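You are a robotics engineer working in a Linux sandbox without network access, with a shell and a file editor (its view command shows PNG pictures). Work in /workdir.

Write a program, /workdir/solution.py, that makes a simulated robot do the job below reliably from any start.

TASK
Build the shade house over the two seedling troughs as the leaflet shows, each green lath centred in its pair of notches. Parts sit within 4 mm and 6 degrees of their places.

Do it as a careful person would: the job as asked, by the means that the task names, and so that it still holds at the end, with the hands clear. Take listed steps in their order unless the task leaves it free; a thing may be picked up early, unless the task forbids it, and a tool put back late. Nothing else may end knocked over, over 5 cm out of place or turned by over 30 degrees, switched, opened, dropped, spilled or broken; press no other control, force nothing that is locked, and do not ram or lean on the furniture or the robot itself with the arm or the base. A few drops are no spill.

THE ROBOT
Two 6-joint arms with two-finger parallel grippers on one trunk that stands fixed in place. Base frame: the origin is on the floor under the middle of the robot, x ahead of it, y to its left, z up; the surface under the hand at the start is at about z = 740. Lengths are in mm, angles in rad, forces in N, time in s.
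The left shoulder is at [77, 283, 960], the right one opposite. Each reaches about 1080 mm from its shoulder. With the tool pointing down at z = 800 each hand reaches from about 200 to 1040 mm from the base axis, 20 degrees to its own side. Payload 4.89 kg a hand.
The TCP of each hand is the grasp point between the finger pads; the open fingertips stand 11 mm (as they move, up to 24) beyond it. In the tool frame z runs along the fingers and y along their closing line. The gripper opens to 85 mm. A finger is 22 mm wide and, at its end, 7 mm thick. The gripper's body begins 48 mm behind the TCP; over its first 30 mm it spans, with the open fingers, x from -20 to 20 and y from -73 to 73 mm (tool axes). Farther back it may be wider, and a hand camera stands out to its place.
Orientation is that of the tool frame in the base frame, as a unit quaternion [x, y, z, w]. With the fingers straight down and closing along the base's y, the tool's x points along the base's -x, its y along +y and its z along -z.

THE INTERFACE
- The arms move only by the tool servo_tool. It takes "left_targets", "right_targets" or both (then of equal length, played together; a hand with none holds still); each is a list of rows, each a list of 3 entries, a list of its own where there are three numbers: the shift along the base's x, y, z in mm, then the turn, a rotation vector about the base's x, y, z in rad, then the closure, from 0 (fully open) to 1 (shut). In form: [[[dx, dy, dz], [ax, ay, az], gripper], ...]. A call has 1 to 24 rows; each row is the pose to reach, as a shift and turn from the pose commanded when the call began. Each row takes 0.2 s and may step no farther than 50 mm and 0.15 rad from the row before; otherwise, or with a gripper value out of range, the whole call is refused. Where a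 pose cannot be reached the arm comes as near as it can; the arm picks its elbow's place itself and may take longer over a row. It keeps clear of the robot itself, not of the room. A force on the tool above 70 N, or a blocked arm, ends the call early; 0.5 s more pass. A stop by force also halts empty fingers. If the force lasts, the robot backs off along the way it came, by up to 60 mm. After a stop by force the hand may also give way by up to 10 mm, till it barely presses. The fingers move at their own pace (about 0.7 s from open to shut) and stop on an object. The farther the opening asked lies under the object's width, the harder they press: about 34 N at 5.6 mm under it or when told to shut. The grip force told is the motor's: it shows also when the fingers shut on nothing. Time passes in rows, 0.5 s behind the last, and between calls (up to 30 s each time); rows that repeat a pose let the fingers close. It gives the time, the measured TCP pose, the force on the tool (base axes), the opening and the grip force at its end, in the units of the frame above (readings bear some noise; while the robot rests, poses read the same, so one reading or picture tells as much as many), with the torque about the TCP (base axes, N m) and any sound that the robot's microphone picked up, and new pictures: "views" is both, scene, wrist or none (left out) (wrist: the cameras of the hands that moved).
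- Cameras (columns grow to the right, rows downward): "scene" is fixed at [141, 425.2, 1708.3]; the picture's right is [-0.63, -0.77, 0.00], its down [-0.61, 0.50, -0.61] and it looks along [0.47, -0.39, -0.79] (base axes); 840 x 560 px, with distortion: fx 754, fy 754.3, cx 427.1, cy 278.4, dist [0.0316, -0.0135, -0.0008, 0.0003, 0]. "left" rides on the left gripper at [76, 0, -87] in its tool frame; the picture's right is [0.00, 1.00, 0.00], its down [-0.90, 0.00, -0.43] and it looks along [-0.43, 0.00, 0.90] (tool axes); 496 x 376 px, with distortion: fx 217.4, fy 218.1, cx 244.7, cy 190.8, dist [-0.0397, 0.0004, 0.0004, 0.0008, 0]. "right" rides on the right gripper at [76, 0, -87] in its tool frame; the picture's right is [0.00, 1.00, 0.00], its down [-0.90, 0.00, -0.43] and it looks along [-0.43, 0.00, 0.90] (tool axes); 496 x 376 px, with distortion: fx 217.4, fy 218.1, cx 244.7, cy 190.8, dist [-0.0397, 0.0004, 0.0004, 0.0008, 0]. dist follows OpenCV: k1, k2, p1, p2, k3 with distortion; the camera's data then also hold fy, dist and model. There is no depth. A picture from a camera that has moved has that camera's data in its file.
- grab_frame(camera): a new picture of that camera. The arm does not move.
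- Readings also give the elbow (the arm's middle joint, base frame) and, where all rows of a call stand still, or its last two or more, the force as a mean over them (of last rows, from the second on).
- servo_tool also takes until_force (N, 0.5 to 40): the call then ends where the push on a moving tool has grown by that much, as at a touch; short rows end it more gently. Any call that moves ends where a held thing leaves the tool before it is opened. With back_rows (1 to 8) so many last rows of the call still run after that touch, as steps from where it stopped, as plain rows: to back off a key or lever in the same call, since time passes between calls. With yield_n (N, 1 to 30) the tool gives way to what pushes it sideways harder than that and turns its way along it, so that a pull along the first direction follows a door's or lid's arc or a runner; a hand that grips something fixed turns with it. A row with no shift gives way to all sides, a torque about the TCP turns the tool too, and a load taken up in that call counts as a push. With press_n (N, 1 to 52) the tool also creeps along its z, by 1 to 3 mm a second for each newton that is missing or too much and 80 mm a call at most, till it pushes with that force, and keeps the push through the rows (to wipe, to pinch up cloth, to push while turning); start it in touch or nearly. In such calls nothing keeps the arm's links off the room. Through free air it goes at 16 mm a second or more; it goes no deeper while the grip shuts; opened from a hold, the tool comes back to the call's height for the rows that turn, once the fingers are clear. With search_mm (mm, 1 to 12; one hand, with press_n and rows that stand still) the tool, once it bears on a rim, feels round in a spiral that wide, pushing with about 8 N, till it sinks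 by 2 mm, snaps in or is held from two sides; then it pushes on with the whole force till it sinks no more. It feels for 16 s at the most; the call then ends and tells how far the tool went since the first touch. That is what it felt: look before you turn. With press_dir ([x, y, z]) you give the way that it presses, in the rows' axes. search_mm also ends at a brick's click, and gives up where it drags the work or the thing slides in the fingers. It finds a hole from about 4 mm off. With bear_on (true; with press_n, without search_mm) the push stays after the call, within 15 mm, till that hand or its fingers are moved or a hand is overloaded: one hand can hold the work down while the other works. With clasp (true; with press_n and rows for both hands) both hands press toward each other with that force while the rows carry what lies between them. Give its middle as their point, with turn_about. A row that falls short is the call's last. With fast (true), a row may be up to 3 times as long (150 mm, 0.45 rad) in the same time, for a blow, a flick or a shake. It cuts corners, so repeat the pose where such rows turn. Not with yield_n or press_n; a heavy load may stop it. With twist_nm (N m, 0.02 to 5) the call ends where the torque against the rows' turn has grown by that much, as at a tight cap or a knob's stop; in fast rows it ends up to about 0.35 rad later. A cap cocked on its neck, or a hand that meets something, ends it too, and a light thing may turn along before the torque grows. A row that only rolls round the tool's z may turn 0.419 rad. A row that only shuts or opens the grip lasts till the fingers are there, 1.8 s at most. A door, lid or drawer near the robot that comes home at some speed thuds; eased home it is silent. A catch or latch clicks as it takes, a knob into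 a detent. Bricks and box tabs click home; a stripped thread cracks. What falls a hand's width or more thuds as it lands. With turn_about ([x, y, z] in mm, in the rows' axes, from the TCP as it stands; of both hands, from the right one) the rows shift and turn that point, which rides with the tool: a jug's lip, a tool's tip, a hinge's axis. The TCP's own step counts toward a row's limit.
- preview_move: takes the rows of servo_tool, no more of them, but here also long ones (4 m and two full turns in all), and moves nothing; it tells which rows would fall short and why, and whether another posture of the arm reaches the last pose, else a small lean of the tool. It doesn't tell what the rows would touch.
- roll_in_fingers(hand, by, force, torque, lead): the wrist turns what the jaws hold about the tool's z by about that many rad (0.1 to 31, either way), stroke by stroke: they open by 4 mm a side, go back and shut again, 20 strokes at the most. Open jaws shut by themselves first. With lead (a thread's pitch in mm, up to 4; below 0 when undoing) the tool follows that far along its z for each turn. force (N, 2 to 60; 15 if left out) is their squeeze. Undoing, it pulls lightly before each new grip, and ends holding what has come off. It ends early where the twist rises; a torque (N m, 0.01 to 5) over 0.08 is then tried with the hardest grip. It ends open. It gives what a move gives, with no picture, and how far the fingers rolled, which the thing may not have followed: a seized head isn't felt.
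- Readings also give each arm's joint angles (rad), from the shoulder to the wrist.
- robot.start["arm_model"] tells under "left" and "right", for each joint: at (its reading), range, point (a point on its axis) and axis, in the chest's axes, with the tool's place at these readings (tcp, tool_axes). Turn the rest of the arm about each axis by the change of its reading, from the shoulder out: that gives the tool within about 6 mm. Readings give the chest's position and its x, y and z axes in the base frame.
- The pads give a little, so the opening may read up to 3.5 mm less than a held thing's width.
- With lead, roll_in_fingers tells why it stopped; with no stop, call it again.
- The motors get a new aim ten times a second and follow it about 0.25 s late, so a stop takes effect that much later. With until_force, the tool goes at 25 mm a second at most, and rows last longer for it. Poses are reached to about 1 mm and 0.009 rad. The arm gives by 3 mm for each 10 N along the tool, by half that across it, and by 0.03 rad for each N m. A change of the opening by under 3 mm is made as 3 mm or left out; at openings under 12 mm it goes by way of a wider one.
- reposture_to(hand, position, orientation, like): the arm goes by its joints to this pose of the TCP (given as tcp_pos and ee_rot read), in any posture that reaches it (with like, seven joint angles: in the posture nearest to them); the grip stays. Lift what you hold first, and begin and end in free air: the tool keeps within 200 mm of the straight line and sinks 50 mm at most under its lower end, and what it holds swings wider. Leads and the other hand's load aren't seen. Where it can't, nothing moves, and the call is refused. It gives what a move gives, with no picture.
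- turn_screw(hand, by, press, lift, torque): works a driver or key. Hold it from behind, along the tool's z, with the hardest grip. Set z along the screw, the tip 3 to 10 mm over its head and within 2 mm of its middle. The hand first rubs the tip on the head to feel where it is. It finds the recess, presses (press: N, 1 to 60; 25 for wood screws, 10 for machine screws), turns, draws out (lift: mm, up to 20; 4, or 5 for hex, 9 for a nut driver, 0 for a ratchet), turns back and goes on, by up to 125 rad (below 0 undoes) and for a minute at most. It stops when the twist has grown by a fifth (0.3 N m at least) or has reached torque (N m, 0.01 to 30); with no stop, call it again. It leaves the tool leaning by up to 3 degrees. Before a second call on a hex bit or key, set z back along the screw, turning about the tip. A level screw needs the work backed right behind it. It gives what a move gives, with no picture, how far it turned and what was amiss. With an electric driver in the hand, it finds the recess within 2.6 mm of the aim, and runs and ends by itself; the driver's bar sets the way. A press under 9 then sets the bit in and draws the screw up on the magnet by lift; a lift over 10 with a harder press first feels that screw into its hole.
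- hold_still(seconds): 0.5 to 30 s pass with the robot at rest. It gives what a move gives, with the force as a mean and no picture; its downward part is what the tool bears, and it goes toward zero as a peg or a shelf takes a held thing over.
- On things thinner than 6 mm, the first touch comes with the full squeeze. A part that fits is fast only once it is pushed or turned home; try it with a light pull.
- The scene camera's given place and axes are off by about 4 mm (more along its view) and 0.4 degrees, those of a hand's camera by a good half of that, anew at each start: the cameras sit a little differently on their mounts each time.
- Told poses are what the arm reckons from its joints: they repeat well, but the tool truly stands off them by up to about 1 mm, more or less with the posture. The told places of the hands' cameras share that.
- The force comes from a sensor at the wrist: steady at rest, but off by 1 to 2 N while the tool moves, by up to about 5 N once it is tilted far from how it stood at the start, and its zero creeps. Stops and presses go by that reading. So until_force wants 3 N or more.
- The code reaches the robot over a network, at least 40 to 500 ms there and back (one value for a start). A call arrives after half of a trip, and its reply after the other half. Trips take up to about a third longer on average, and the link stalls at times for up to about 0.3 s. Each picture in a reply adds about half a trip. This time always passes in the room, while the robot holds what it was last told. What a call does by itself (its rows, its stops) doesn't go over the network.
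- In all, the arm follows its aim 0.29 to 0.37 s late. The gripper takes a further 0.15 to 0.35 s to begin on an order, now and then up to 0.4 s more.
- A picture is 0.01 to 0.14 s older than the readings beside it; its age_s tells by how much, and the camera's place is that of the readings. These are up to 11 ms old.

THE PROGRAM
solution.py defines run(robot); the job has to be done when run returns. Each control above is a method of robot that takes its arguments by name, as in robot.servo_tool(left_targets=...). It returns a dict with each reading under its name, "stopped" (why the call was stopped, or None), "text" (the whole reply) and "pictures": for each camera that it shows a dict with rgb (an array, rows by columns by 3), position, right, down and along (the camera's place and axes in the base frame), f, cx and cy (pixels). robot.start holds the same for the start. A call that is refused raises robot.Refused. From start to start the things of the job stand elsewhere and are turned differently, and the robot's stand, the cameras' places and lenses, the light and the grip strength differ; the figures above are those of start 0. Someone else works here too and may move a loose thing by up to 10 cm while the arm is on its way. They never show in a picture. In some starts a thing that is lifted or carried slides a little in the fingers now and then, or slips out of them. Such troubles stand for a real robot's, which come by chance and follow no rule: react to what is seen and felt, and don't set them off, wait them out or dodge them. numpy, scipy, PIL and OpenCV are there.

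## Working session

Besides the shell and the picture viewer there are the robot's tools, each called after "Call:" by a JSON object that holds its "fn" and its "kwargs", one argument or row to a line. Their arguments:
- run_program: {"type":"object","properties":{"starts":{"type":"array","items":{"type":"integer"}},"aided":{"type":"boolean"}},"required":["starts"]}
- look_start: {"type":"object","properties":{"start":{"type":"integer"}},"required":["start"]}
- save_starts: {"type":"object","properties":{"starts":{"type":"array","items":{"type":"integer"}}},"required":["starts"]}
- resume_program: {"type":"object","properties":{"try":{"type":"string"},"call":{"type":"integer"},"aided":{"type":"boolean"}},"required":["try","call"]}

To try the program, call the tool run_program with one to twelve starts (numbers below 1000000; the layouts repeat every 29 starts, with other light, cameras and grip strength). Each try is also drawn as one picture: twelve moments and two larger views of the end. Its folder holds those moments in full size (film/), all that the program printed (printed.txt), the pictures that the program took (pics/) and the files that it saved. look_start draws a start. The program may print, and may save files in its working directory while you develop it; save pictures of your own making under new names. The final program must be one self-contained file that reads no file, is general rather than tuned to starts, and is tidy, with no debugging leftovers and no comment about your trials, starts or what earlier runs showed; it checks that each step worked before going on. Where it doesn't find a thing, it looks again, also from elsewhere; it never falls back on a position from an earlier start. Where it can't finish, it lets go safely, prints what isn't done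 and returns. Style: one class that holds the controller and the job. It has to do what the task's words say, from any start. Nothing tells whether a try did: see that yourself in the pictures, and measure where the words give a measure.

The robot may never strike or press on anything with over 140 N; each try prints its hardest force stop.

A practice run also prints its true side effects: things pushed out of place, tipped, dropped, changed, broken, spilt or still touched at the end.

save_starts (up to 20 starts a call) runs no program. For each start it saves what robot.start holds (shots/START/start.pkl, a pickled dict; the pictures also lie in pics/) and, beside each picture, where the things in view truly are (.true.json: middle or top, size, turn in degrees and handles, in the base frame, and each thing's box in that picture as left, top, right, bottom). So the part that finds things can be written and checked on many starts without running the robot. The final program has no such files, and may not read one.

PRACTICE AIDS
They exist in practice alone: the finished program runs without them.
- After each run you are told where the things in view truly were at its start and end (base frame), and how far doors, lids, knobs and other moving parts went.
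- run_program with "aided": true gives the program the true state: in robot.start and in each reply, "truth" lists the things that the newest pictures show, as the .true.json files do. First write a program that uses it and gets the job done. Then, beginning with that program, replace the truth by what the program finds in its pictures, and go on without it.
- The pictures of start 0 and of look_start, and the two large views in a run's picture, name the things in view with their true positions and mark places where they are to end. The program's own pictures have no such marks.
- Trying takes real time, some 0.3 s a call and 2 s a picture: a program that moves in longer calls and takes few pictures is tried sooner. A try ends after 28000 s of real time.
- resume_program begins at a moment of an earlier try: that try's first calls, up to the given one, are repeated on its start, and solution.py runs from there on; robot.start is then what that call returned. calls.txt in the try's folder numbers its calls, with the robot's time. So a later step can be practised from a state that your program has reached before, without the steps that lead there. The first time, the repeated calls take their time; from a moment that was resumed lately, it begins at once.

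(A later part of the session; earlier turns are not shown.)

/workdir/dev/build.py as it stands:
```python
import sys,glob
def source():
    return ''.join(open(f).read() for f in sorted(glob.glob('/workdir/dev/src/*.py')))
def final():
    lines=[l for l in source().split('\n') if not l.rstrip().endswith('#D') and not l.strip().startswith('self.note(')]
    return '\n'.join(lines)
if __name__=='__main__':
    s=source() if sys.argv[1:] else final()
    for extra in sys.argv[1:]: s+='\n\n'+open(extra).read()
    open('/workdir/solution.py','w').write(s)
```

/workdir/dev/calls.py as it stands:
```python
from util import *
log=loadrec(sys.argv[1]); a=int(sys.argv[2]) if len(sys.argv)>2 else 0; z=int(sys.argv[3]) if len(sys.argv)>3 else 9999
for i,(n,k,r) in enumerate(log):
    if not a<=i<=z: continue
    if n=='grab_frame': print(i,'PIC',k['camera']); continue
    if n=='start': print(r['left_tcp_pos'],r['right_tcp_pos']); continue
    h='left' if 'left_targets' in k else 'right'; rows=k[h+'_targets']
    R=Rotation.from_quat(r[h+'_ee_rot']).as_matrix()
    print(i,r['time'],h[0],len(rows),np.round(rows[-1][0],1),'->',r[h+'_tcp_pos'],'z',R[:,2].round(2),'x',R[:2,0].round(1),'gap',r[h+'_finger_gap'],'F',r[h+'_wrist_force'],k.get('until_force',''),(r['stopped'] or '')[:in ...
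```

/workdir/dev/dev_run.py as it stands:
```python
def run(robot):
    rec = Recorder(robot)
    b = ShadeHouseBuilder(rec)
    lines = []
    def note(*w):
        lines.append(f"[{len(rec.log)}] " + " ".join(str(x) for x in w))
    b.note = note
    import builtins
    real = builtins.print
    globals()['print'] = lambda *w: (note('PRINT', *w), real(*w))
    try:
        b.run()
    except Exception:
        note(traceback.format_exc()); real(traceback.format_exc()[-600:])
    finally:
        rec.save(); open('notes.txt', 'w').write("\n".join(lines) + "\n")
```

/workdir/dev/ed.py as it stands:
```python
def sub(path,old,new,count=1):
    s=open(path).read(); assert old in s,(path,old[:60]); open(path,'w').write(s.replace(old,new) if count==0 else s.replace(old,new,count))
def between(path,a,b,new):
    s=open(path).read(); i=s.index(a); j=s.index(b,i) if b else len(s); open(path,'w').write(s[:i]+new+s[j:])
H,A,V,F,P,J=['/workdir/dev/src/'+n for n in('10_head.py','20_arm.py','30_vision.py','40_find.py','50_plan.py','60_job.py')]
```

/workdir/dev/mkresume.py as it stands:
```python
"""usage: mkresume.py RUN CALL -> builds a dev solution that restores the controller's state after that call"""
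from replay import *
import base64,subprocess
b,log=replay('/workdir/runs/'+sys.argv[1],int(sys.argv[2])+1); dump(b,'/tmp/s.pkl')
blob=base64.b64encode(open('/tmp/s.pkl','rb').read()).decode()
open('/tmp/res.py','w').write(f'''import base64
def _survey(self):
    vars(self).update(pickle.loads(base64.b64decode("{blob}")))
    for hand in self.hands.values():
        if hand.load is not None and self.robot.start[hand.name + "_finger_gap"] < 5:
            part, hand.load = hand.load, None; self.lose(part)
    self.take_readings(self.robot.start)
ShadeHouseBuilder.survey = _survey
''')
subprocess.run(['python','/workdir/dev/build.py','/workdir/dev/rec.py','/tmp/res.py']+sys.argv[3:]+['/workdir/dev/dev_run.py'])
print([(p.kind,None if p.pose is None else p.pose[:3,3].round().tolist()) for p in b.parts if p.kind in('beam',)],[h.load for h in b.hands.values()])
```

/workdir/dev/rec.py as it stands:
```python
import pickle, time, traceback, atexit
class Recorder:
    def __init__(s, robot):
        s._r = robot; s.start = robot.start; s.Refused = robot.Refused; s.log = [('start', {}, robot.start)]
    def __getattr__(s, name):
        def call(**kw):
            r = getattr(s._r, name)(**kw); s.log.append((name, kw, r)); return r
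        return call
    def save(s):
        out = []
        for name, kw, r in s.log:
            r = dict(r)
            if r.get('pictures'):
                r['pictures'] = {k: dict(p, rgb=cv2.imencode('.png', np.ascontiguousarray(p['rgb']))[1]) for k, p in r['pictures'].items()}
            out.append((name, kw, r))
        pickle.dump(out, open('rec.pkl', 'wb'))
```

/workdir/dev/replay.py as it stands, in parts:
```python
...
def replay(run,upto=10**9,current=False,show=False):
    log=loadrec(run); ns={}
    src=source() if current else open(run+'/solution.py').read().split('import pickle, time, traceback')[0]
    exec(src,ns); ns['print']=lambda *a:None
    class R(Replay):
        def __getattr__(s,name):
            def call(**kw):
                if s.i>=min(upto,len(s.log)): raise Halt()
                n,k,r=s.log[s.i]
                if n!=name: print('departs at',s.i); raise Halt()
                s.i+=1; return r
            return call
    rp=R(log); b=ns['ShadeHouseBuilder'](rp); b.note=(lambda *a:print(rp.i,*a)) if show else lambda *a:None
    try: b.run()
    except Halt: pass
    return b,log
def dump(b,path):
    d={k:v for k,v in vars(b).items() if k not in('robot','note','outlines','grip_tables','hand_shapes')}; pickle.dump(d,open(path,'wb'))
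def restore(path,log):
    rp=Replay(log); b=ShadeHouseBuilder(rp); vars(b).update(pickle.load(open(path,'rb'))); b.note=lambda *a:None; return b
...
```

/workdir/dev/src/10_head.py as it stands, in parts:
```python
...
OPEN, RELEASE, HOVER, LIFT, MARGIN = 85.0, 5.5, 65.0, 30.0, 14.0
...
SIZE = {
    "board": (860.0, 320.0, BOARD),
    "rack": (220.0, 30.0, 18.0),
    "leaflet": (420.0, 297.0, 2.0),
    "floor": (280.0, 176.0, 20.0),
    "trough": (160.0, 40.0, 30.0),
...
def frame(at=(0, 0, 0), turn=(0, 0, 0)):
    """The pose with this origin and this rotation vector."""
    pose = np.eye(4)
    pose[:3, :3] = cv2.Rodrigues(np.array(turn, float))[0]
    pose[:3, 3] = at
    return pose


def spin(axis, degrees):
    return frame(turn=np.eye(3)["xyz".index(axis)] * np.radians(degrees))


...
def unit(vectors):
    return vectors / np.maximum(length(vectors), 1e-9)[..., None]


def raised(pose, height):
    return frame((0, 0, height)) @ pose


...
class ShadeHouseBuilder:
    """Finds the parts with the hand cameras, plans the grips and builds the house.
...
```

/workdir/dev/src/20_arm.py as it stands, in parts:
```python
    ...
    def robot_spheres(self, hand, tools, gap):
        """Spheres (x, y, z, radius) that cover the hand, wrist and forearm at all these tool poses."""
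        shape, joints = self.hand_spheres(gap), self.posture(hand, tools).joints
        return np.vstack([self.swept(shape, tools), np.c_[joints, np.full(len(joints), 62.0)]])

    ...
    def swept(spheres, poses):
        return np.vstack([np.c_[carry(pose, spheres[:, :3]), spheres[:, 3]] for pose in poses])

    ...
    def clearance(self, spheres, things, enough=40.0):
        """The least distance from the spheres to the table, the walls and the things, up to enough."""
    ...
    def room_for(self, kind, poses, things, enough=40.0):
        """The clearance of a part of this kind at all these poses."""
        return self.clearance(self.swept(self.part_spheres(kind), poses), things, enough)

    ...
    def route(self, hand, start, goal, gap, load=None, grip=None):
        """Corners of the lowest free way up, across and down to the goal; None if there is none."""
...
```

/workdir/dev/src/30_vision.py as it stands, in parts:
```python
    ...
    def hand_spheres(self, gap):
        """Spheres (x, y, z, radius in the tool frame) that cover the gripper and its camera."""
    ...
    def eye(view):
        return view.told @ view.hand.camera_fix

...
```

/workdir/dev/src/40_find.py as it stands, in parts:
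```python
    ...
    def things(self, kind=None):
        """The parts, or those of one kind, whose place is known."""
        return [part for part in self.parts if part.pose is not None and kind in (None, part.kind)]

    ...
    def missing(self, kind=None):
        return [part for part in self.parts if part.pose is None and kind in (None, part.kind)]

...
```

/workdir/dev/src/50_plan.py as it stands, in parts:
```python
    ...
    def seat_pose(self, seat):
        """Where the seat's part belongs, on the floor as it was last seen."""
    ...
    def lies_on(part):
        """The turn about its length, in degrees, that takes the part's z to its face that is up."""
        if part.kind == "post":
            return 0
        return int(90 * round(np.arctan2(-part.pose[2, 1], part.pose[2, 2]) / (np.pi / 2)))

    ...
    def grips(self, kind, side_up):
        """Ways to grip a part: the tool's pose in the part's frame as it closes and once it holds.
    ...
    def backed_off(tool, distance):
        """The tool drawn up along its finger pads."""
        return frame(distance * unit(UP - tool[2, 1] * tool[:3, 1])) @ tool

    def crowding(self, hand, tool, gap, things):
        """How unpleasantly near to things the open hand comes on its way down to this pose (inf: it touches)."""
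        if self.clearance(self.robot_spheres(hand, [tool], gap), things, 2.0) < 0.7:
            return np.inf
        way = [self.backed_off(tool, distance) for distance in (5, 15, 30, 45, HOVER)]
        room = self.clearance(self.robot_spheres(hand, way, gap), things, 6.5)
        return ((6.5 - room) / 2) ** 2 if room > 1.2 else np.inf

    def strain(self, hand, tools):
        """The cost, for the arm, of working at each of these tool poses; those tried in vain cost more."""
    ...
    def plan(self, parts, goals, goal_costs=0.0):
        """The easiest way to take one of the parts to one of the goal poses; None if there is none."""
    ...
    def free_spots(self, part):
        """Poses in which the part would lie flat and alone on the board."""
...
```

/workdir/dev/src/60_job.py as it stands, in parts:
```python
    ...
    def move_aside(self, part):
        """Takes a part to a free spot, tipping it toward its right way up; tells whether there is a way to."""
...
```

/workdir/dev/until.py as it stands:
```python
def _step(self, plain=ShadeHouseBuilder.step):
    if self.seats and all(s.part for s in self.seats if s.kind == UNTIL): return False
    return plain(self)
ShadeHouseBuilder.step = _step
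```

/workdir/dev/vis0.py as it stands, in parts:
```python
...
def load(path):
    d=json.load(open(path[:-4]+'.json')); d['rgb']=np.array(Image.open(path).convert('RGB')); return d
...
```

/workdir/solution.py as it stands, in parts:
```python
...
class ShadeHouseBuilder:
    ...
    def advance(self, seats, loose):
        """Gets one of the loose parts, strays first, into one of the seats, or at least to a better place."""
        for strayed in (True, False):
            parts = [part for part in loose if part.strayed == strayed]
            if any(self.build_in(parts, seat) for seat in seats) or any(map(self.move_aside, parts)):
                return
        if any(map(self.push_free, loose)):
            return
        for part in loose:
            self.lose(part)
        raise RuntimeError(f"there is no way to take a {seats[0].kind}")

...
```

Call:
{"fn": "resume_program", "kwargs": {
  "try": "024_start202",
  "call": 285,
  "aided": true
}}

```text
start 202: the program ran to its end; ended at 2298 s after 619 calls; force stops 0; side effects: none; picture: runs/026_start202/film.png
truly, at the start (base frame, mm): seedling trough middle [532.0, 252.0, 772.0], turned -74.0 degrees; seedling trough middle [635.0, 298.0, 772.0], turned -90.0 degrees; round post middle [725.0, 388.0, 825.0], turned -90.0 degrees; round post middle [725.0, 328.0, 825.0], turned -90.0 degrees; round post middle [725.0, 268.0, 825.0], turned -90.0 degrees; round post middle [725.0, 208.0, 825.0], turned -90.0 degrees; notched beam middle [549.0, -2.0, 761.0], turned -90.0 degrees; notched beam middle [496.0, -2.0, 761.0], turned -90.0 degrees; green lath middle [645.0, -182.0, 757.0], turned -90.0 degrees; green lath middle [645.0, -226.0, 757.0], turned -90.0 degrees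; green lath middle [645.0, -270.0, 757.0], turned -90.0 degrees; green lath middle [742.0, -310.0, 757.0], turned 85.0 degrees; green lath middle [645.0, -358.0, 757.0], turned -90.0 degrees; green lath middle [645.0, -402.0, 757.0], turned -90.0 degrees; shade house floor middle [680.0, -2.0, 762.0], turned -90.0 degrees; black potting board middle [625.0, -2.0, 755.0], turned -90.0 degrees
truly, at the end (base frame, mm): seedling trough middle [718.0, -2.0, 786.0], turned -90.0 degrees; seedling trough middle [642.0, -2.0, 786.0], turned 90.0 degrees; round post middle [610.0, -124.0, 827.0], turned -103.0 degrees; round post middle [750.0, 120.0, 827.0], turned -101.0 degrees; round post middle [750.0, -124.0, 827.0], turned -120.0 degrees; round post middle [610.0, 120.0, 827.0], turned -104.0 degrees; notched beam middle [784.0, 53.0, 775.0], turned -44.0 degrees; notched beam middle [750.0, -2.0, 891.0], turned -90.0 degrees; green lath middle [645.0, -182.0, 757.0], turned -90.0 degrees; green lath middle [645.0, -226.0, 757.0], turned -90.0 degrees; green lath middle [645.0, -270.0, 757.0], turned -90.0 degrees; green lath middle [742.0, -310.0, 757.0], turned 85.0 degrees; green lath middle [645.0, -358.0, 757.0], turned -90.0 degrees; green lath middle [645.0, -402.0, 757.0], turned -90.0 degrees
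Setback: there is no way to take a beam
Setback: there is no way to take a beam
Setback: there is no way to take a beam
Setback: there is no way to take a beam
Setback: there is no way to take a beam
Setback: there is no way to take a beam
Setback: there is no way to take a beam
Setback: there is no way to take a beam
Setback: there is no way to take a beam
Setback: there is no way to take a beam
Setback: there is no way to take a beam
Setback: there is no way to take a beam
Setback: there is no way to take a beam
Setback: there is no way to take a beam
Setback: there is no way to take a beam
Setback: there is no way to take a beam
Setback: there is no way to take a beam
Setback: there is no way to take a beam
Setback: there is no way to take a beam
Setback: there is no way to take a beam
Setback: there is no way to take a beam
Setback: there is no way to take a beam
Setback: there is no way to take a beam
Setback: there is no way to take a beam
Setback: there is no way to take a beam
Too many attempts have failed.
Not done: 1 x beam, 6 x lath
```

```bash
cd /workdir; python dev/story.py runs/026_start202 | cut -c1-300; cat dev/sim.py
```

```text
== runs/026_start202 
[6]TbeR2.1@522,2,761 f4.0 p0.84 Fbe@784,52,776^0.19r-0.98 <43 there is no way to take a beam> Fbe@784,52,776^0.19r-0.98 <67 there is no way to take a beam> Fbe@784,52,776^0.19r-0.98 <91 there is no way to take a beam> Fbe@784,52,776^0.19r-0.98 <115 there is no way to take a beam> Fbe@784,52,776^0.19
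"""Planner-only dry run on true layouts."""
from util import *
class Stuck(Exception): pass
def world(n):
    b=ShadeHouseBuilder(Record(start=pickle.load(open(f'/workdir/shots/{n}/start.pkl','rb'))))
    L=layout(n); f=np.array([t for t in L if 'floor' in t['name']][0]['centre'])
    b.floor.pose=frame(f)@spin('z',90); b.middle[:2]=f[:2]; b.board.pose=frame(f+(-55,0,-16))@spin('z',-90); b.rack.pose=b.board.pose@frame(RACK_ON_BOARD)
    b.leaflet.pose=frame(f+(125,0,-22))@spin('z',-90)@spin('x',62)@frame((0,148.5,0))
    for t in L:
        k=t['name'].split()[-1]; c=np.array(t['centre'],float)
        if k not in SYMMETRIES: continue
        p=b.missing(k)[0]
        if k=='post': p.pose=frame(c)@spin('y',-90); continue
        P=frame(c)@spin('z',t['yaw']+90*(k=='lath'))
        if t['tilt']:
            opts=[P@spin('x',s*t['tilt']) for s in (1,-1)]; P=max(opts,key=lambda P:P[0,2]*(-1 if k=='beam' else 1))
        p.pose=P@frame((0,0,-5 if k=='trough' else 0))
    b.lay_out_seats(); return b
if __name__=='__main__':
  for n in map(int,sys.argv[1:]):
    b=world(n); out=[]; t0=time.time()
    for seat in b.seats:
        loose=[p for p in b.things(seat.kind) if p.seat is None]; ready=[p for p in loose if b.lies_on(p)==0]
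        goals=[b.seat_pose(seat)@t for t in SYMMETRIES[seat.kind][:24]]
        pl=b.plan(ready,goals)
        if pl is None:
            part=loose[0]; got=[]
            def stop(plan): got.append(plan); raise Stuck()
            b.pick_up=stop
            try: b.move_aside(part)
            except (Stuck,RuntimeError): pass
            out.append(f"{seat.kind[0]}:ASIDE({b.lies_on(part)},{[(round(p.cost,1),p.hand.name,p.goal[:3,3].round()) for p in got]})")
        else:
            part=pl.part; T=pl.goal@pl.grip.hold; K=part.pose@pl.turn@pl.grip.take
            tl=lambda T: int(round(np.degrees(np.arccos(np.clip(-T[2,2],-1,1)))))
            out.append(f"{seat.kind[0]}{pl.hand.name[0].upper()}{pl.cost:.1f}"+(f"/{tl(K)},{tl(T)}" if tl(K) or tl(T) else '')+(f"@{pl.grip.hold[0,3]:.0f}" if seat.kind in('trough',) or n==0 else ''))
            for h in b.hands.values(): h.parked=h is not pl.hand
        part.pose=b.seat_pose(seat); part.seat=seat; seat.part=part
    print(n,f"{time.time()-t0:.0f}s",' '.join(out),flush=True)
```

```bash
cd /workdir/dev; ls -la /tmp/s.pkl; grep -m1 "found beam" ../runs/026_start202/notes.txt; cat > t30.py <<'EOF'
from replay import *
import os
if not os.path.exists('/workdir/dev/s202.pkl'):
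    b,log=replay('/workdir/runs/024_start202',286); dump(b,'/workdir/dev/s202.pkl')
st=pickle.load(open('/workdir/shots/202/start.pkl','rb'))
def state():
    b=ShadeHouseBuilder(Record(start=st)); vars(b).update(pickle.load(open('/workdir/dev/s202.pkl','rb'))); b.note=lambda *a:None
    p=b.missing('beam')[0]; x=unit(np.array([-0.71,0.68,0.19])); z=unit(np.array([-0.13,0.14,-0.98])); y=unit(np.cross(z,x)); z=np.cross(x,y)
    p.pose=np.eye(4); p.pose[:3]=np.c_[x,y,z,(783.8,52.5,775.7)]
    for h in b.hands.values(): h.tool=h.rest
    return b,p
if __name__=='__main__':
  for placed in (0,1):
    b,p=state()
    if placed:
        q=[t for t in b.things('beam') if t is not p][0]; s=b.seats[6]; q.pose=b.seat_pose(s); q.seat=s; s.part=q
    others=[t for t in b.things() if t is not p]
    print('side',b.lies_on(p),'spots',[s[:3,3].round().tolist() for s in b.free_spots(p)][:4],len(b.free_spots(p)))
    print('leaflet',b.leaflet.pose[:3,3].round())
    for h in b.hands.values():
        ok=[]
        for g in b.grips('beam',b.lies_on(p)):
            T=p.pose@g.take; s=b.strain(h,T[None])[0]
            if s<np.inf:
                c=b.crowding(h,T,g.width+RELEASE,others)
                if c<np.inf: ok.append((round(g.cost+s+c,1),int(g.take[0,3]),b.route(h,raised(T,LIFT),raised(frame((-200,250,100))@T,LIFT),g.width,p,g.hold) is not None))
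        print(h.name,sorted(ok)[:12],len(ok))
    print([round(b.room_for('beam',[raised(p.pose,hh)],others),1) for hh in range(0,200,15)])
EOF
python t30.py 2>&1 | sed 's/np.float..//g' | cut -c1-400
```

```text
-rw-r--r-- 1 agent agent 17378 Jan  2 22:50 /tmp/s.pkl
[43] found beam [783.9  52.1 775.8] [-0.71  0.68  0.19] [-0.13  0.14 -0.98]
side -180 spots [[585.0, 288.0, 760.0], [664.0, 288.0, 760.0], [625.0, 288.0, 760.0]] 3
leaflet [968. -32. 874.]
left [((0.1), 4, True), ((0.1), 15, True), ((0.3), 26, True), ((0.6), -18, True), ((0.7), -29, True), ((0.7), 4, True), ((0.7), 11, True), ((0.7), 22, True), ((0.8), -7, True), ((0.8), 15, True), ((1.0), -18, True), ((1.0), 0, True)] 197
right [((0.9), 15, True), ((1.0), 4, True), ((1.1), 26, True), ((1.2), 4, True), ((1.2), 15, True), ((1.3), -7, True), ((1.3), 26, True), ((1.6), -18, True), ((1.7), -18, True), ((1.8), -29, True), ((1.9), 0, True), ((1.9), 11, True)] 215
[(-2.7), (1.9), (6.4), (6.4), (6.4), (6.4), (6.4), (10.3), (15.9), (26.4), (38.7), 40.0, 40.0, 40.0]
side -180 spots [[545.0, -2.0, 760.0], [545.0, 27.0, 760.0], [545.0, 56.0, 760.0], [545.0, 85.0, 760.0]] 10
leaflet [968. -32. 874.]
left [((3.1), -51, False), ((4.4), -63, False), ((4.6), -29, False), ((5.6), -40, False), ((6.0), -74, False), ((6.8), -51, False), ((8.4), -63, False), ((8.7), -63, False), ((8.9), -11, False), ((8.9), 116, False), ((9.4), -85, False), ((9.4), -33, False)] 33
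right [((3.3), -51, False), ((4.0), -44, False), ((4.2), -63, False), ((4.8), -56, False), ((5.2), -74, False), ((6.0), -67, False), ((6.0), -67, False), ((6.3), -85, False), ((6.3), -60, False), ((6.6), -78, False), ((7.0), -26, False), ((7.1), -85, False)] 58
[(-2.7), (1.9), (6.4), (6.4), (6.4), (6.4), (-3.5), (-16.9), (-7.5), (6.0), (20.3), (34.9), 40.0, 40.0]
```

```bash
cd /workdir/dev; sed -i "s|; dump(b,'/tmp/s.pkl')|\nfor p in b.parts: p.searches=0\ndump(b,'/tmp/s.pkl')|" mkresume.py; cat > /tmp/u.py <<'EOF'
UNTIL = "beam"
_count = [0]
def _step2(self, plain=ShadeHouseBuilder.step):
    _count[0] += 1
    return _count[0] < 14 and plain(self)
ShadeHouseBuilder.step = _step2
EOF
python mkresume.py 024_start202 285 /workdir/dev/until.py /tmp/u.py; cd ..; python -m py_compile solution.py
```

```text
[('beam', None), ('beam', [521.0, 2.0, 761.0])] [None, None]
```

Call:
{"fn": "resume_program", "kwargs": {
  "try": "024_start202",
  "call": 285,
  "aided": true
}}

```text
start 202: the program ran to its end; ended at 1035 s after 163 calls; force stops 0; side effects: none; picture: runs/027_start202/film.png
truly, at the start (base frame, mm): seedling trough middle [532.0, 252.0, 772.0], turned -74.0 degrees; seedling trough middle [635.0, 298.0, 772.0], turned -90.0 degrees; round post middle [725.0, 388.0, 825.0], turned -90.0 degrees; round post middle [725.0, 328.0, 825.0], turned -90.0 degrees; round post middle [725.0, 268.0, 825.0], turned -90.0 degrees; round post middle [725.0, 208.0, 825.0], turned -90.0 degrees; notched beam middle [549.0, -2.0, 761.0], turned -90.0 degrees; notched beam middle [496.0, -2.0, 761.0], turned -90.0 degrees; green lath middle [645.0, -182.0, 757.0], turned -90.0 degrees; green lath middle [645.0, -226.0, 757.0], turned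 -90.0 degrees; green lath middle [645.0, -270.0, 757.0], turned -90.0 degrees; green lath middle [742.0, -310.0, 757.0], turned 85.0 degrees; green lath middle [645.0, -358.0, 757.0], turned -90.0 degrees; green lath middle [645.0, -402.0, 757.0], turned -90.0 degrees; shade house floor middle [680.0, -2.0, 762.0], turned -90.0 degrees; black potting board middle [625.0, -2.0, 755.0], turned -90.0 degrees
truly, at the end (base frame, mm): seedling trough middle [718.0, -2.0, 786.0], turned -90.0 degrees; seedling trough middle [642.0, -2.0, 786.0], turned 90.0 degrees; round post middle [610.0, -124.0, 827.0], turned -103.0 degrees; round post middle [750.0, 120.0, 827.0], turned -101.0 degrees; round post middle [750.0, -124.0, 827.0], turned -120.0 degrees; round post middle [610.0, 120.0, 827.0], turned -104.0 degrees; notched beam middle [784.0, 53.0, 775.0], turned -44.0 degrees; notched beam middle [750.0, -2.0, 891.0], turned -90.0 degrees; green lath middle [645.0, -182.0, 757.0], turned -90.0 degrees; green lath middle [645.0, -226.0, 757.0], turned -90.0 degrees; green lath middle [645.0, -270.0, 757.0], turned -90.0 degrees; green lath middle [742.0, -310.0, 757.0], turned 85.0 degrees; green lath middle [645.0, -358.0, 757.0], turned -90.0 degrees; green lath middle [645.0, -402.0, 757.0], turned -90.0 degrees
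Setback: there is no way to take a beam
Setback: there is no way to take a beam
Setback: there is no way to take a beam
Setback: there is no way to take a beam
Setback: there is no way to take a beam
Setback: there is no way to take a beam
Not done: 1 x beam, 6 x lath
```

```bash
cd /workdir/dev; python story.py ../runs/027_start202 | cut -c1-200; cat > t31.py <<'EOF'
from t30 import *
b,p=state(); others=[t for t in b.things() if t is not p]
side_up=b.lies_on(p); tilt=57
for spot,turn,roll in itertools.product(b.free_spots(p),(0,180),(tilt-180,180-tilt)):
    pose=spot@spin('z',turn)@spin('x',roll); sunk=np.abs(pose[2,:3])@SIZE['beam']/2-9
    G=raised(pose,sunk+2); out=[]
    for h in b.hands.values():
        gs=b.grips('beam',side_up); T=np.array([G@g.hold for g in gs]); s=b.strain(h,T)
        i=np.argsort(s)[:40]; c=[b.clearance(b.robot_spheres(h,[T[k]],27.5),others) for k in i]
        out.append((h.name,round(s.min(),1),round(max(c),1)))
    print(spot[:3,3].round(),turn,roll,out)
EOF
python t31.py 2>&1 | sed 's/np.float..//g' | cut -c1-200
```

```text
== ../runs/027_start202 
[30]TbeR2.1@522,2,762 f4.0 p0.86 <43 there is no way to take a beam> Fbe@784,52,776^0.19r-0.98 <67 there is no way to take a beam> Fbe@784,52,776^0.19r-0.98 <91 there is no way to take a beam> Fbe@784
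[585. 288. 760.] 0 -123 [('left', (10.2), (-0.4)), ('right', (inf), (0.2))]
[585. 288. 760.] 0 123 [('left', (10.2), (-0.4)), ('right', (10.7), (0.2))]
[585. 288. 760.] 180 -123 [('left', (10.2), (-0.4)), ('right', (10.7), (0.2))]
[585. 288. 760.] 180 123 [('left', (10.2), (-0.4)), ('right', (inf), (0.2))]
[664. 288. 760.] 0 -123 [('left', (11.1), (-14.2)), ('right', (inf), (-10.0))]
[664. 288. 760.] 0 123 [('left', (10.2), (-0.4)), ('right', (10.7), (0.2))]
[664. 288. 760.] 180 -123 [('left', (10.2), (-0.4)), ('right', (10.7), (0.2))]
[664. 288. 760.] 180 123 [('left', (11.1), (-14.2)), ('right', (inf), (-12.6))]
[625. 288. 760.] 0 -123 [('left', (10.3), (-12.2)), ('right', (inf), (-8.2))]
[625. 288. 760.] 0 123 [('left', (10.2), (-0.4)), ('right', (10.7), (0.2))]
[625. 288. 760.] 180 -123 [('left', (10.2), (-0.4)), ('right', (10.7), (0.2))]
[625. 288. 760.] 180 123 [('left', (10.3), (-12.2)), ('right', (inf), (-10.3))]
```

```bash
cd /workdir/dev; cat > t31.py <<'EOF'
from t30 import *
b,p=state(); others=[t for t in b.things() if t is not p]
side_up=b.lies_on(p); spot=b.free_spots(p)[0]; h=b.hands['left']
gs=b.grips('beam',side_up); g=min(gs,key=lambda g:g.cost)
for tilt in (50,54,57,60,63):
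    pose=spot@spin('x',180-tilt); sunk=np.abs(pose[2,:3])@SIZE['beam']/2-9
    for hh in (0,4,8):
        T=raised(pose,sunk+hh)@g.hold; out=[]
        for gap in (22,27.5):
            S=b.swept(b.hand_spheres(gap),[T]); low=S[:,2]-S[:,3]; i=low.argmin(); out.append((round(low[i]-752,1),b.hand_spheres(gap)[i].round()))
        print(tilt,hh,out,b.crowding(h,T,27.5,others),b.strain(h,T[None]))
class Stuck(Exception): pass
def stop(plan): print('plan',plan.cost,plan.goal[:3,3]); raise Stuck()
b.pick_up=stop
try: print(b.move_aside(p))
except Stuck: pass
EOF
python t31.py 2>&1 | sed 's/np.float..//g;s/array//g' | cut -c1-200
```

```text
50 0 [((1.6), ([-4., 21., 15.,  4.])), ((-0.4), ([-4., 24., 14.,  4.]))] 1.6536118948526466 [7.96]
50 4 [((5.6), ([-4., 21., 15.,  4.])), ((3.6), ([-4., 24., 14.,  4.]))] 0.0 [7.96]
50 8 [((9.6), ([-4., 21., 15.,  4.])), ((7.6), ([-4., 24., 14.,  4.]))] 0.0 [7.96]
54 0 [((0.0), ([-4., 21., 15.,  4.])), ((-2.2), ([-4., 24., 14.,  4.]))] inf [9.25]
54 4 [((4.0), ([-4., 21., 15.,  4.])), ((1.8), ([-4., 24., 14.,  4.]))] 0.10092342332834973 [9.25]
54 8 [((8.0), ([-4., 21., 15.,  4.])), ((5.8), ([-4., 24., 14.,  4.]))] 0.0 [9.25]
57 0 [((-1.2), ([-4., 21., 15.,  4.])), ((-3.6), ([-4., 24., 14.,  4.]))] inf [10.27]
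57 4 [((2.8), ([-4., 21., 15.,  4.])), ((0.4), ([-4., 24., 14.,  4.]))] 1.2114847832942173 [10.27]
57 8 [((6.8), ([-4., 21., 15.,  4.])), ((4.4), ([-4., 24., 14.,  4.]))] 0.0 [10.27]
60 0 [((-2.5), ([-4., 21., 15.,  4.])), ((-4.9), ([-4., 24., 14.,  4.]))] inf [11.36]
60 4 [((1.5), ([-4., 21., 15.,  4.])), ((-0.9), ([-4., 24., 14.,  4.]))] inf [11.36]
60 8 [((5.5), ([-4., 21., 15.,  4.])), ((3.1), ([-4., 24., 14.,  4.]))] 0.0 [11.36]
63 0 [((-6.6), ([ -8.,  62., -68.,   7.])), ((-6.4), ([ -8.,  62., -68.,   7.]))] inf [12.5]
63 4 [((-2.6), ([ -8.,  62., -68.,   7.])), ((-2.4), ([ -8.,  62., -68.,   7.]))] inf [12.5]
63 8 [((1.4), ([ -8.,  62., -68.,   7.])), ((1.6), ([ -8.,  62., -68.,   7.]))] 0.5357102114381246 [12.5]
plan 13.243709755774768 [664.34 287.76 768.99]
```

```bash
cd /workdir/dev; grep -v judge ../runs/027_start202/notes.txt | head -12 | cut -c1-150; awk -F'[][]' '$2<=26' ../runs/027_start202/notes.txt | grep judge | awk '$5>0.55' | cut -c1-100 | head -20; python calls.py ../runs/027_start202 1 26 | grep -c PIC
```

```text
[25] found beam [783.8  52.6 775.4] [-0.71  0.68  0.19] [-0.14  0.13 -0.98]
[30] take beam right 2.1 [521.9   2.4 761.5] [ 0.2 -0.1  0.4] 33.0
[37]   grip 0.88 67 [-0.2 -0.3 -0.6] [-0.  -0.3 -0. ]
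[37]   off [ -0.6  -0.7 -32. ] 0.4
[39]   felt 4.0 0.4 [ 0.6 -0. ]
[43]   put 0.86 133 [750.9  -3.  891.5]
[43]   misfit [ 0.4 -0.2 -0.8  0.1 -0.2 -0. ] 0.2
[43] PRINT Setback: there is no way to take a beam
[67] found beam [783.8  52.  776.1] [-0.71  0.68  0.19] [-0.13  0.13 -0.98]
[67] PRINT Setback: there is no way to take a beam
[91] found beam [783.8  52.1 775.9] [-0.71  0.68  0.19] [-0.13  0.13 -0.98]
[91] PRINT Setback: there is no way to take a beam
[13]   judge beam False 0.64 442 0.72 [783.9  52.4 775.4]
[13]   judge beam False 0.96 467 0.72 [783.9  52.3 775.5]
[13]   judge beam False 0.63 438 0.72 [783.9  52.4 775.4]
[13]   judge beam False 0.96 469 0.72 [783.9  52.3 775.5]
[13]   judge beam False 0.96 466 0.72 [783.8  52.4 775.5]
[13]   judge beam False 0.63 439 0.72 [783.9  52.4 775.4]
[13]   judge beam False 0.96 467 0.72 [783.9  52.3 775.5]
[25]   judge beam False 0.97 465 0.61 [783.8  52.6 775.4]
[25]   judge beam False 0.64 434 0.61 [783.8  52.6 775.4]
8
```

```bash
cd /workdir/dev; python - <<'EOF'
from ed import *
sub('/workdir/dev/replay.py',""".read().split('import pickle, time, traceback')[0]""",""".read()""")
EOF
cat > t31.py <<'EOF'
from replay import *
b,log=replay('/workdir/runs/027_start202',26); dump(b,'/tmp/s2.pkl'); b=restore('/tmp/s2.pkl',log)
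p=[t for t in b.things('beam') if t.strayed][0]; others=[t for t in b.things() if t is not p]
print(b.lies_on(p),[s[:3,3].round().tolist() for s in b.free_spots(p)],b.board.pose[:3,3], p.pose[2])
h=b.hands['left']; side_up=b.lies_on(p)
gs=b.grips('beam',side_up); g=min(gs,key=lambda g:g.cost)
for spot in b.free_spots(p):
  pose=spot@spin('x',180-57); sunk=np.abs(pose[2,:3])@SIZE['beam']/2-9
  T=raised(pose,sunk+4)@g.hold; K=p.pose@g.take
  print(b.crowding(h,T,27.5,others),b.crowding(h,K,27.5,others),b.route(h,raised(K,LIFT),raised(T,LIFT),22,p,g.hold) is not None, b.route(h,h.tool,b.backed_off(K,HOVER),33) is not None)
class Stuck(Exception): pass
def stop(plan): print('plan',plan.cost,plan.goal[:3,3]); raise Stuck()
b.pick_up=stop
try: print(b.move_aside(p))
except Stuck: pass
EOF
python t31.py 2>&1 | sed 's/np.float..//g;s/array//g' | cut -c1-200
```

```text
180 [[664.0, 288.0, 760.0], [585.0, 288.0, 760.0], [625.0, 288.0, 760.0]] [624.67  -2.24 744.87] [  0.19  -0.    -0.98 775.4 ]
1.2114847832942173 0.0 True True
1.2114847832942173 0.0 True True
1.2114847832942173 0.0 True True
plan 13.542369260651403 [664.34 287.76 768.99]
```

```bash
cd /workdir/dev; cat > t31.py <<'EOF'
from replay import *
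b,log=replay('/workdir/runs/027_start202',26)
print([(p.kind,p.strayed,p.seat is not None,p.pose[:3,3].round()) for p in b.things('beam')],[(h.name,len(h.tried),h.parked,h.tool[:3,3].round()) for h in b.hands.values()])
p=[t for t in b.things('beam') if t.strayed][0]
class Stuck(Exception): pass
def stop(plan): print('plan',plan.cost,plan.part.pose[:3,3],plan.goal[:3,3]); raise Stuck()
b.pick_up=stop
for f in (lambda:b.move_aside(p), b.step):
    try: print(f())
    except Stuck: pass
EOF
python t31.py 2>&1 | sed 's/np.float..//g;s/array//g' | cut -c1-300;  python calls.py ../runs/027_start202 25 30 | cut -c1-150
```

```text
[('beam', True, False, ([784.,  53., 775.])), ('beam', True, False, ([522.,   2., 761.]))] [('left', 4, True, ([ 400.,  399., 1060.])), ('right', 3, False, ([ 400., -400., 1061.]))]
plan 13.542369260651403 [783.81  52.61 775.4 ] [664.34 287.76 768.99]
plan 2.3526266352049223 [521.72   2.46 761.04] [750.14  -2.4  891.3 ]
25 650.5 l 14 [-404.3  411.6  124.9] -> [399.5, 399.1, 1059.8] z [ 0.01 -0.   -1.  ] x [-1. -0.] gap 85.2 F [-0.1, 0.3, 0.7]  
26 654.1 r 14 [ 119.7  346.2 -216.8] -> [519.7, -53.3, 843.4] z [-0. -0. -1.] x [-0. -1.] gap 32.8 F [-0.7, -0.2, 0.8]  
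27 656.7 r 9 [  0.1  -0.2 -41.8] -> [520.1, -53.3, 802.3] z [ 0. -0. -1.] x [-0. -1.] gap 32.8 F [-0.9, 0.0, 0.5] 6.0 
28 657.6 r 1 [0. 0. 0.] -> [520.0, -53.3, 802.2] z [ 0. -0. -1.] x [-0. -1.] gap 32.8 F [-1.1, 0.0, 0.3]  
29 PIC right
30 660.0 r 5 [  0.1  -0.2 -22.8] -> [519.8, -53.9, 779.4] z [-0.  0. -1.] x [-0. -1.] gap 32.8 F [-0.5, -0.7, 0.6] 6.0 
```

```bash
cd /workdir/dev; python - <<'EOF'
from ed import *
sub(J,'''        for strayed in (True, False):
            parts = [part for part in loose if part.strayed == strayed]
''','''        strays = sorted((part for part in loose if part.strayed), key=lambda part: -part.pose[2, 3])
        for parts in [[part] for part in strays] + [[part for part in loose if not part.strayed]]:
''')
sub(J,'''"""Gets one of the loose parts, strays first, into one of the seats, or at least to a better place."""''','''"""Gets a loose part, the topmost stray first, into one of the seats, or at least to a better place."""''')
EOF
ls /tmp/u.py || cat > /tmp/u.py <<'EOF'
UNTIL = "beam"
_count = [0]
def _step2(self, plain=ShadeHouseBuilder.step):
    _count[0] += 1
    return _count[0] < 14 and plain(self)
ShadeHouseBuilder.step = _step2
EOF
python mkresume.py 024_start202 285 /workdir/dev/until.py /tmp/u.py; cd ..; python -m py_compile solution.py
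```

```text
/tmp/u.py
[('beam', None), ('beam', [521.0, 2.0, 761.0])] [None, None]
```

Call:
{"fn": "resume_program", "kwargs": {
  "try": "024_start202",
  "call": 285,
  "aided": true
}}

```text
start 202: the program ran to its end; ended at 877 s after 134 calls; force stops 0; side effects: none; picture: runs/028_start202/film.png
truly, at the start (base frame, mm): seedling trough middle [532.0, 252.0, 772.0], turned -74.0 degrees; seedling trough middle [635.0, 298.0, 772.0], turned -90.0 degrees; round post middle [725.0, 388.0, 825.0], turned -90.0 degrees; round post middle [725.0, 328.0, 825.0], turned -90.0 degrees; round post middle [725.0, 268.0, 825.0], turned -90.0 degrees; round post middle [725.0, 208.0, 825.0], turned -90.0 degrees; notched beam middle [549.0, -2.0, 761.0], turned -90.0 degrees; notched beam middle [496.0, -2.0, 761.0], turned -90.0 degrees; green lath middle [645.0, -182.0, 757.0], turned -90.0 degrees; green lath middle [645.0, -226.0, 757.0], turned -90.0 degrees; green lath middle [645.0, -270.0, 757.0], turned -90.0 degrees; green lath middle [742.0, -310.0, 757.0], turned 85.0 degrees; green lath middle [645.0, -358.0, 757.0], turned -90.0 degrees; green lath middle [645.0, -402.0, 757.0], turned -90.0 degrees; shade house floor middle [680.0, -2.0, 762.0], turned -90.0 degrees; black potting board middle [625.0, -2.0, 755.0], turned -90.0 degrees
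truly, at the end (base frame, mm): seedling trough middle [718.0, -2.0, 786.0], turned -90.0 degrees; seedling trough middle [642.0, -2.0, 786.0], turned 90.0 degrees; round post middle [610.0, -124.0, 827.0], turned -103.0 degrees; round post middle [750.0, 120.0, 827.0], turned -101.0 degrees; round post middle [750.0, -124.0, 827.0], turned -120.0 degrees; round post middle [610.0, 120.0, 827.0], turned -104.0 degrees; notched beam middle [750.0, -2.0, 891.0], turned -90.0 degrees; notched beam middle [610.0, -2.0, 891.0], turned -90.0 degrees; green lath middle [645.0, -182.0, 757.0], turned -90.0 degrees; green lath middle [645.0, -226.0, 757.0], turned -90.0 degrees; green lath middle [645.0, -270.0, 757.0], turned -90.0 degrees; green lath middle [742.0, -310.0, 757.0], turned 85.0 degrees; green lath middle [645.0, -358.0, 757.0], turned -90.0 degrees; green lath middle [645.0, -402.0, 757.0], turned -90.0 degrees
Not done: 6 x lath
```

```bash
cd /workdir; python dev/story.py runs/028_start202 | cut -c1-200; cp -r dev/src dev/src_v16; python dev/build.py; python -m py_compile solution.py; awk 'length>120 {print FNR": "$0}' solution.py; grep -n "note\|#D\|traceback\|open(" solution.py; grep -n "^\s*#" solution.py; grep -n -B2 -A2 "^    # ---" solution.py | grep -v "^--" | cut -c1-70 | head -50; tail -32 solution.py
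```

```text
== runs/028_start202 
[29]TbeL13.2@784,53,776 Fbe@656,287,763r0.00
[68]TbeL11.2@656,286,764 Fbe@578,288,761
[103]TbeL2.5@578,289,761 f4.0 p0.88
[121]TbeL1.8@521,3,762 f4.0 p0.8 <135 Not done: 6 x lath>
32:# Where to feel for a seat, one attempt after the other: mm along and across the part.
38:# Heights over the table at which a stray part may have come to lie.
40:# Each kind's colour as log(red / green), log(blue / green) and how far it may stray.
52:# Ways for a thing to stand out by colour: how much its surround counts, and on which sides (0: both as one).
54:# Colour casts of a camera to try, in the same terms, until it has seen the floor.
56:# The table top about the middle of the work; walls stand behind it and beside it.
121:# The turns that leave a part looking the same.
155:    # ---------------------------------------------------------- reach and room
286:    # ------------------------------------------------------------------ moving
363:    # ------------------------------------------------------------------ shapes
493:    # ---------------------------------------------------------------- pictures
683:    # ----------------------------------------------------------------- finding
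1032:    # ---------------------------------------------------------------- planning
1248:    # --------------------------------------------------------------- handling
1465:    # ------------------------------------------------------------------ the job
153-        self.take_readings(robot.start)
154-
155:    # ---------------------------------------------------------- r
156-
157-    @staticmethod
284-        return None
285-
286:    # ------------------------------------------------------------
287-
288-    def take_readings(self, reply):
361-        hand.parked = True
362-
363:    # ------------------------------------------------------------
364-
365-    @staticmethod
491-        return [(part.pose, half, 0.0)]
492-
493:    # ------------------------------------------------------------
494-
495-    def look(self, hand):
681-        return best
682-
683:    # ------------------------------------------------------------
684-
685-    def things(self, kind=None):
1030-                part.pose = before
1031-
1032:    # -----------------------------------------------------------
1033-
1034-    def lay_out_seats(self):
1246-        return best if best.cost < np.inf else None
1247-
1248:    # -----------------------------------------------------------
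1249-
1250-    def reach_down(self, hand, part, tool, height):
1463-        return all(seat.part for seat in self.seats)
1464-
1465:    # -----------------------------------------------------------
1466-
1467-    def step(self):
                if not self.step():
                    return
            except (RuntimeError, self.robot.Refused) as setback:
                print("Setback:", setback)
                setbacks += 1
            if setbacks > 24 or self.bumps > 3:
                break
        print("Too many attempts have failed.")

    def run(self):
        try:
            self.build()
        except Exception as reason:
            print("Stopping:", reason)
        for hand in self.hands.values():
            try:
                if hand.load is not None:
                    self.set_aside(hand)
                self.park(hand)
            except (RuntimeError, self.robot.Refused) as reason:
                print(f"The {hand.name} hand could not be cleared:", reason)
        empty = [seat.kind for seat in self.seats if seat.part is None]
        if not self.seats:
            print("Not done: nothing has been built.")
        elif empty:
            print("Not done:", ", ".join(f"{empty.count(kind)} x {kind}" for kind in dict.fromkeys(empty)))
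        else:
            print("The shade house is built.")


def run(robot):
    ShadeHouseBuilder(robot).run()
```

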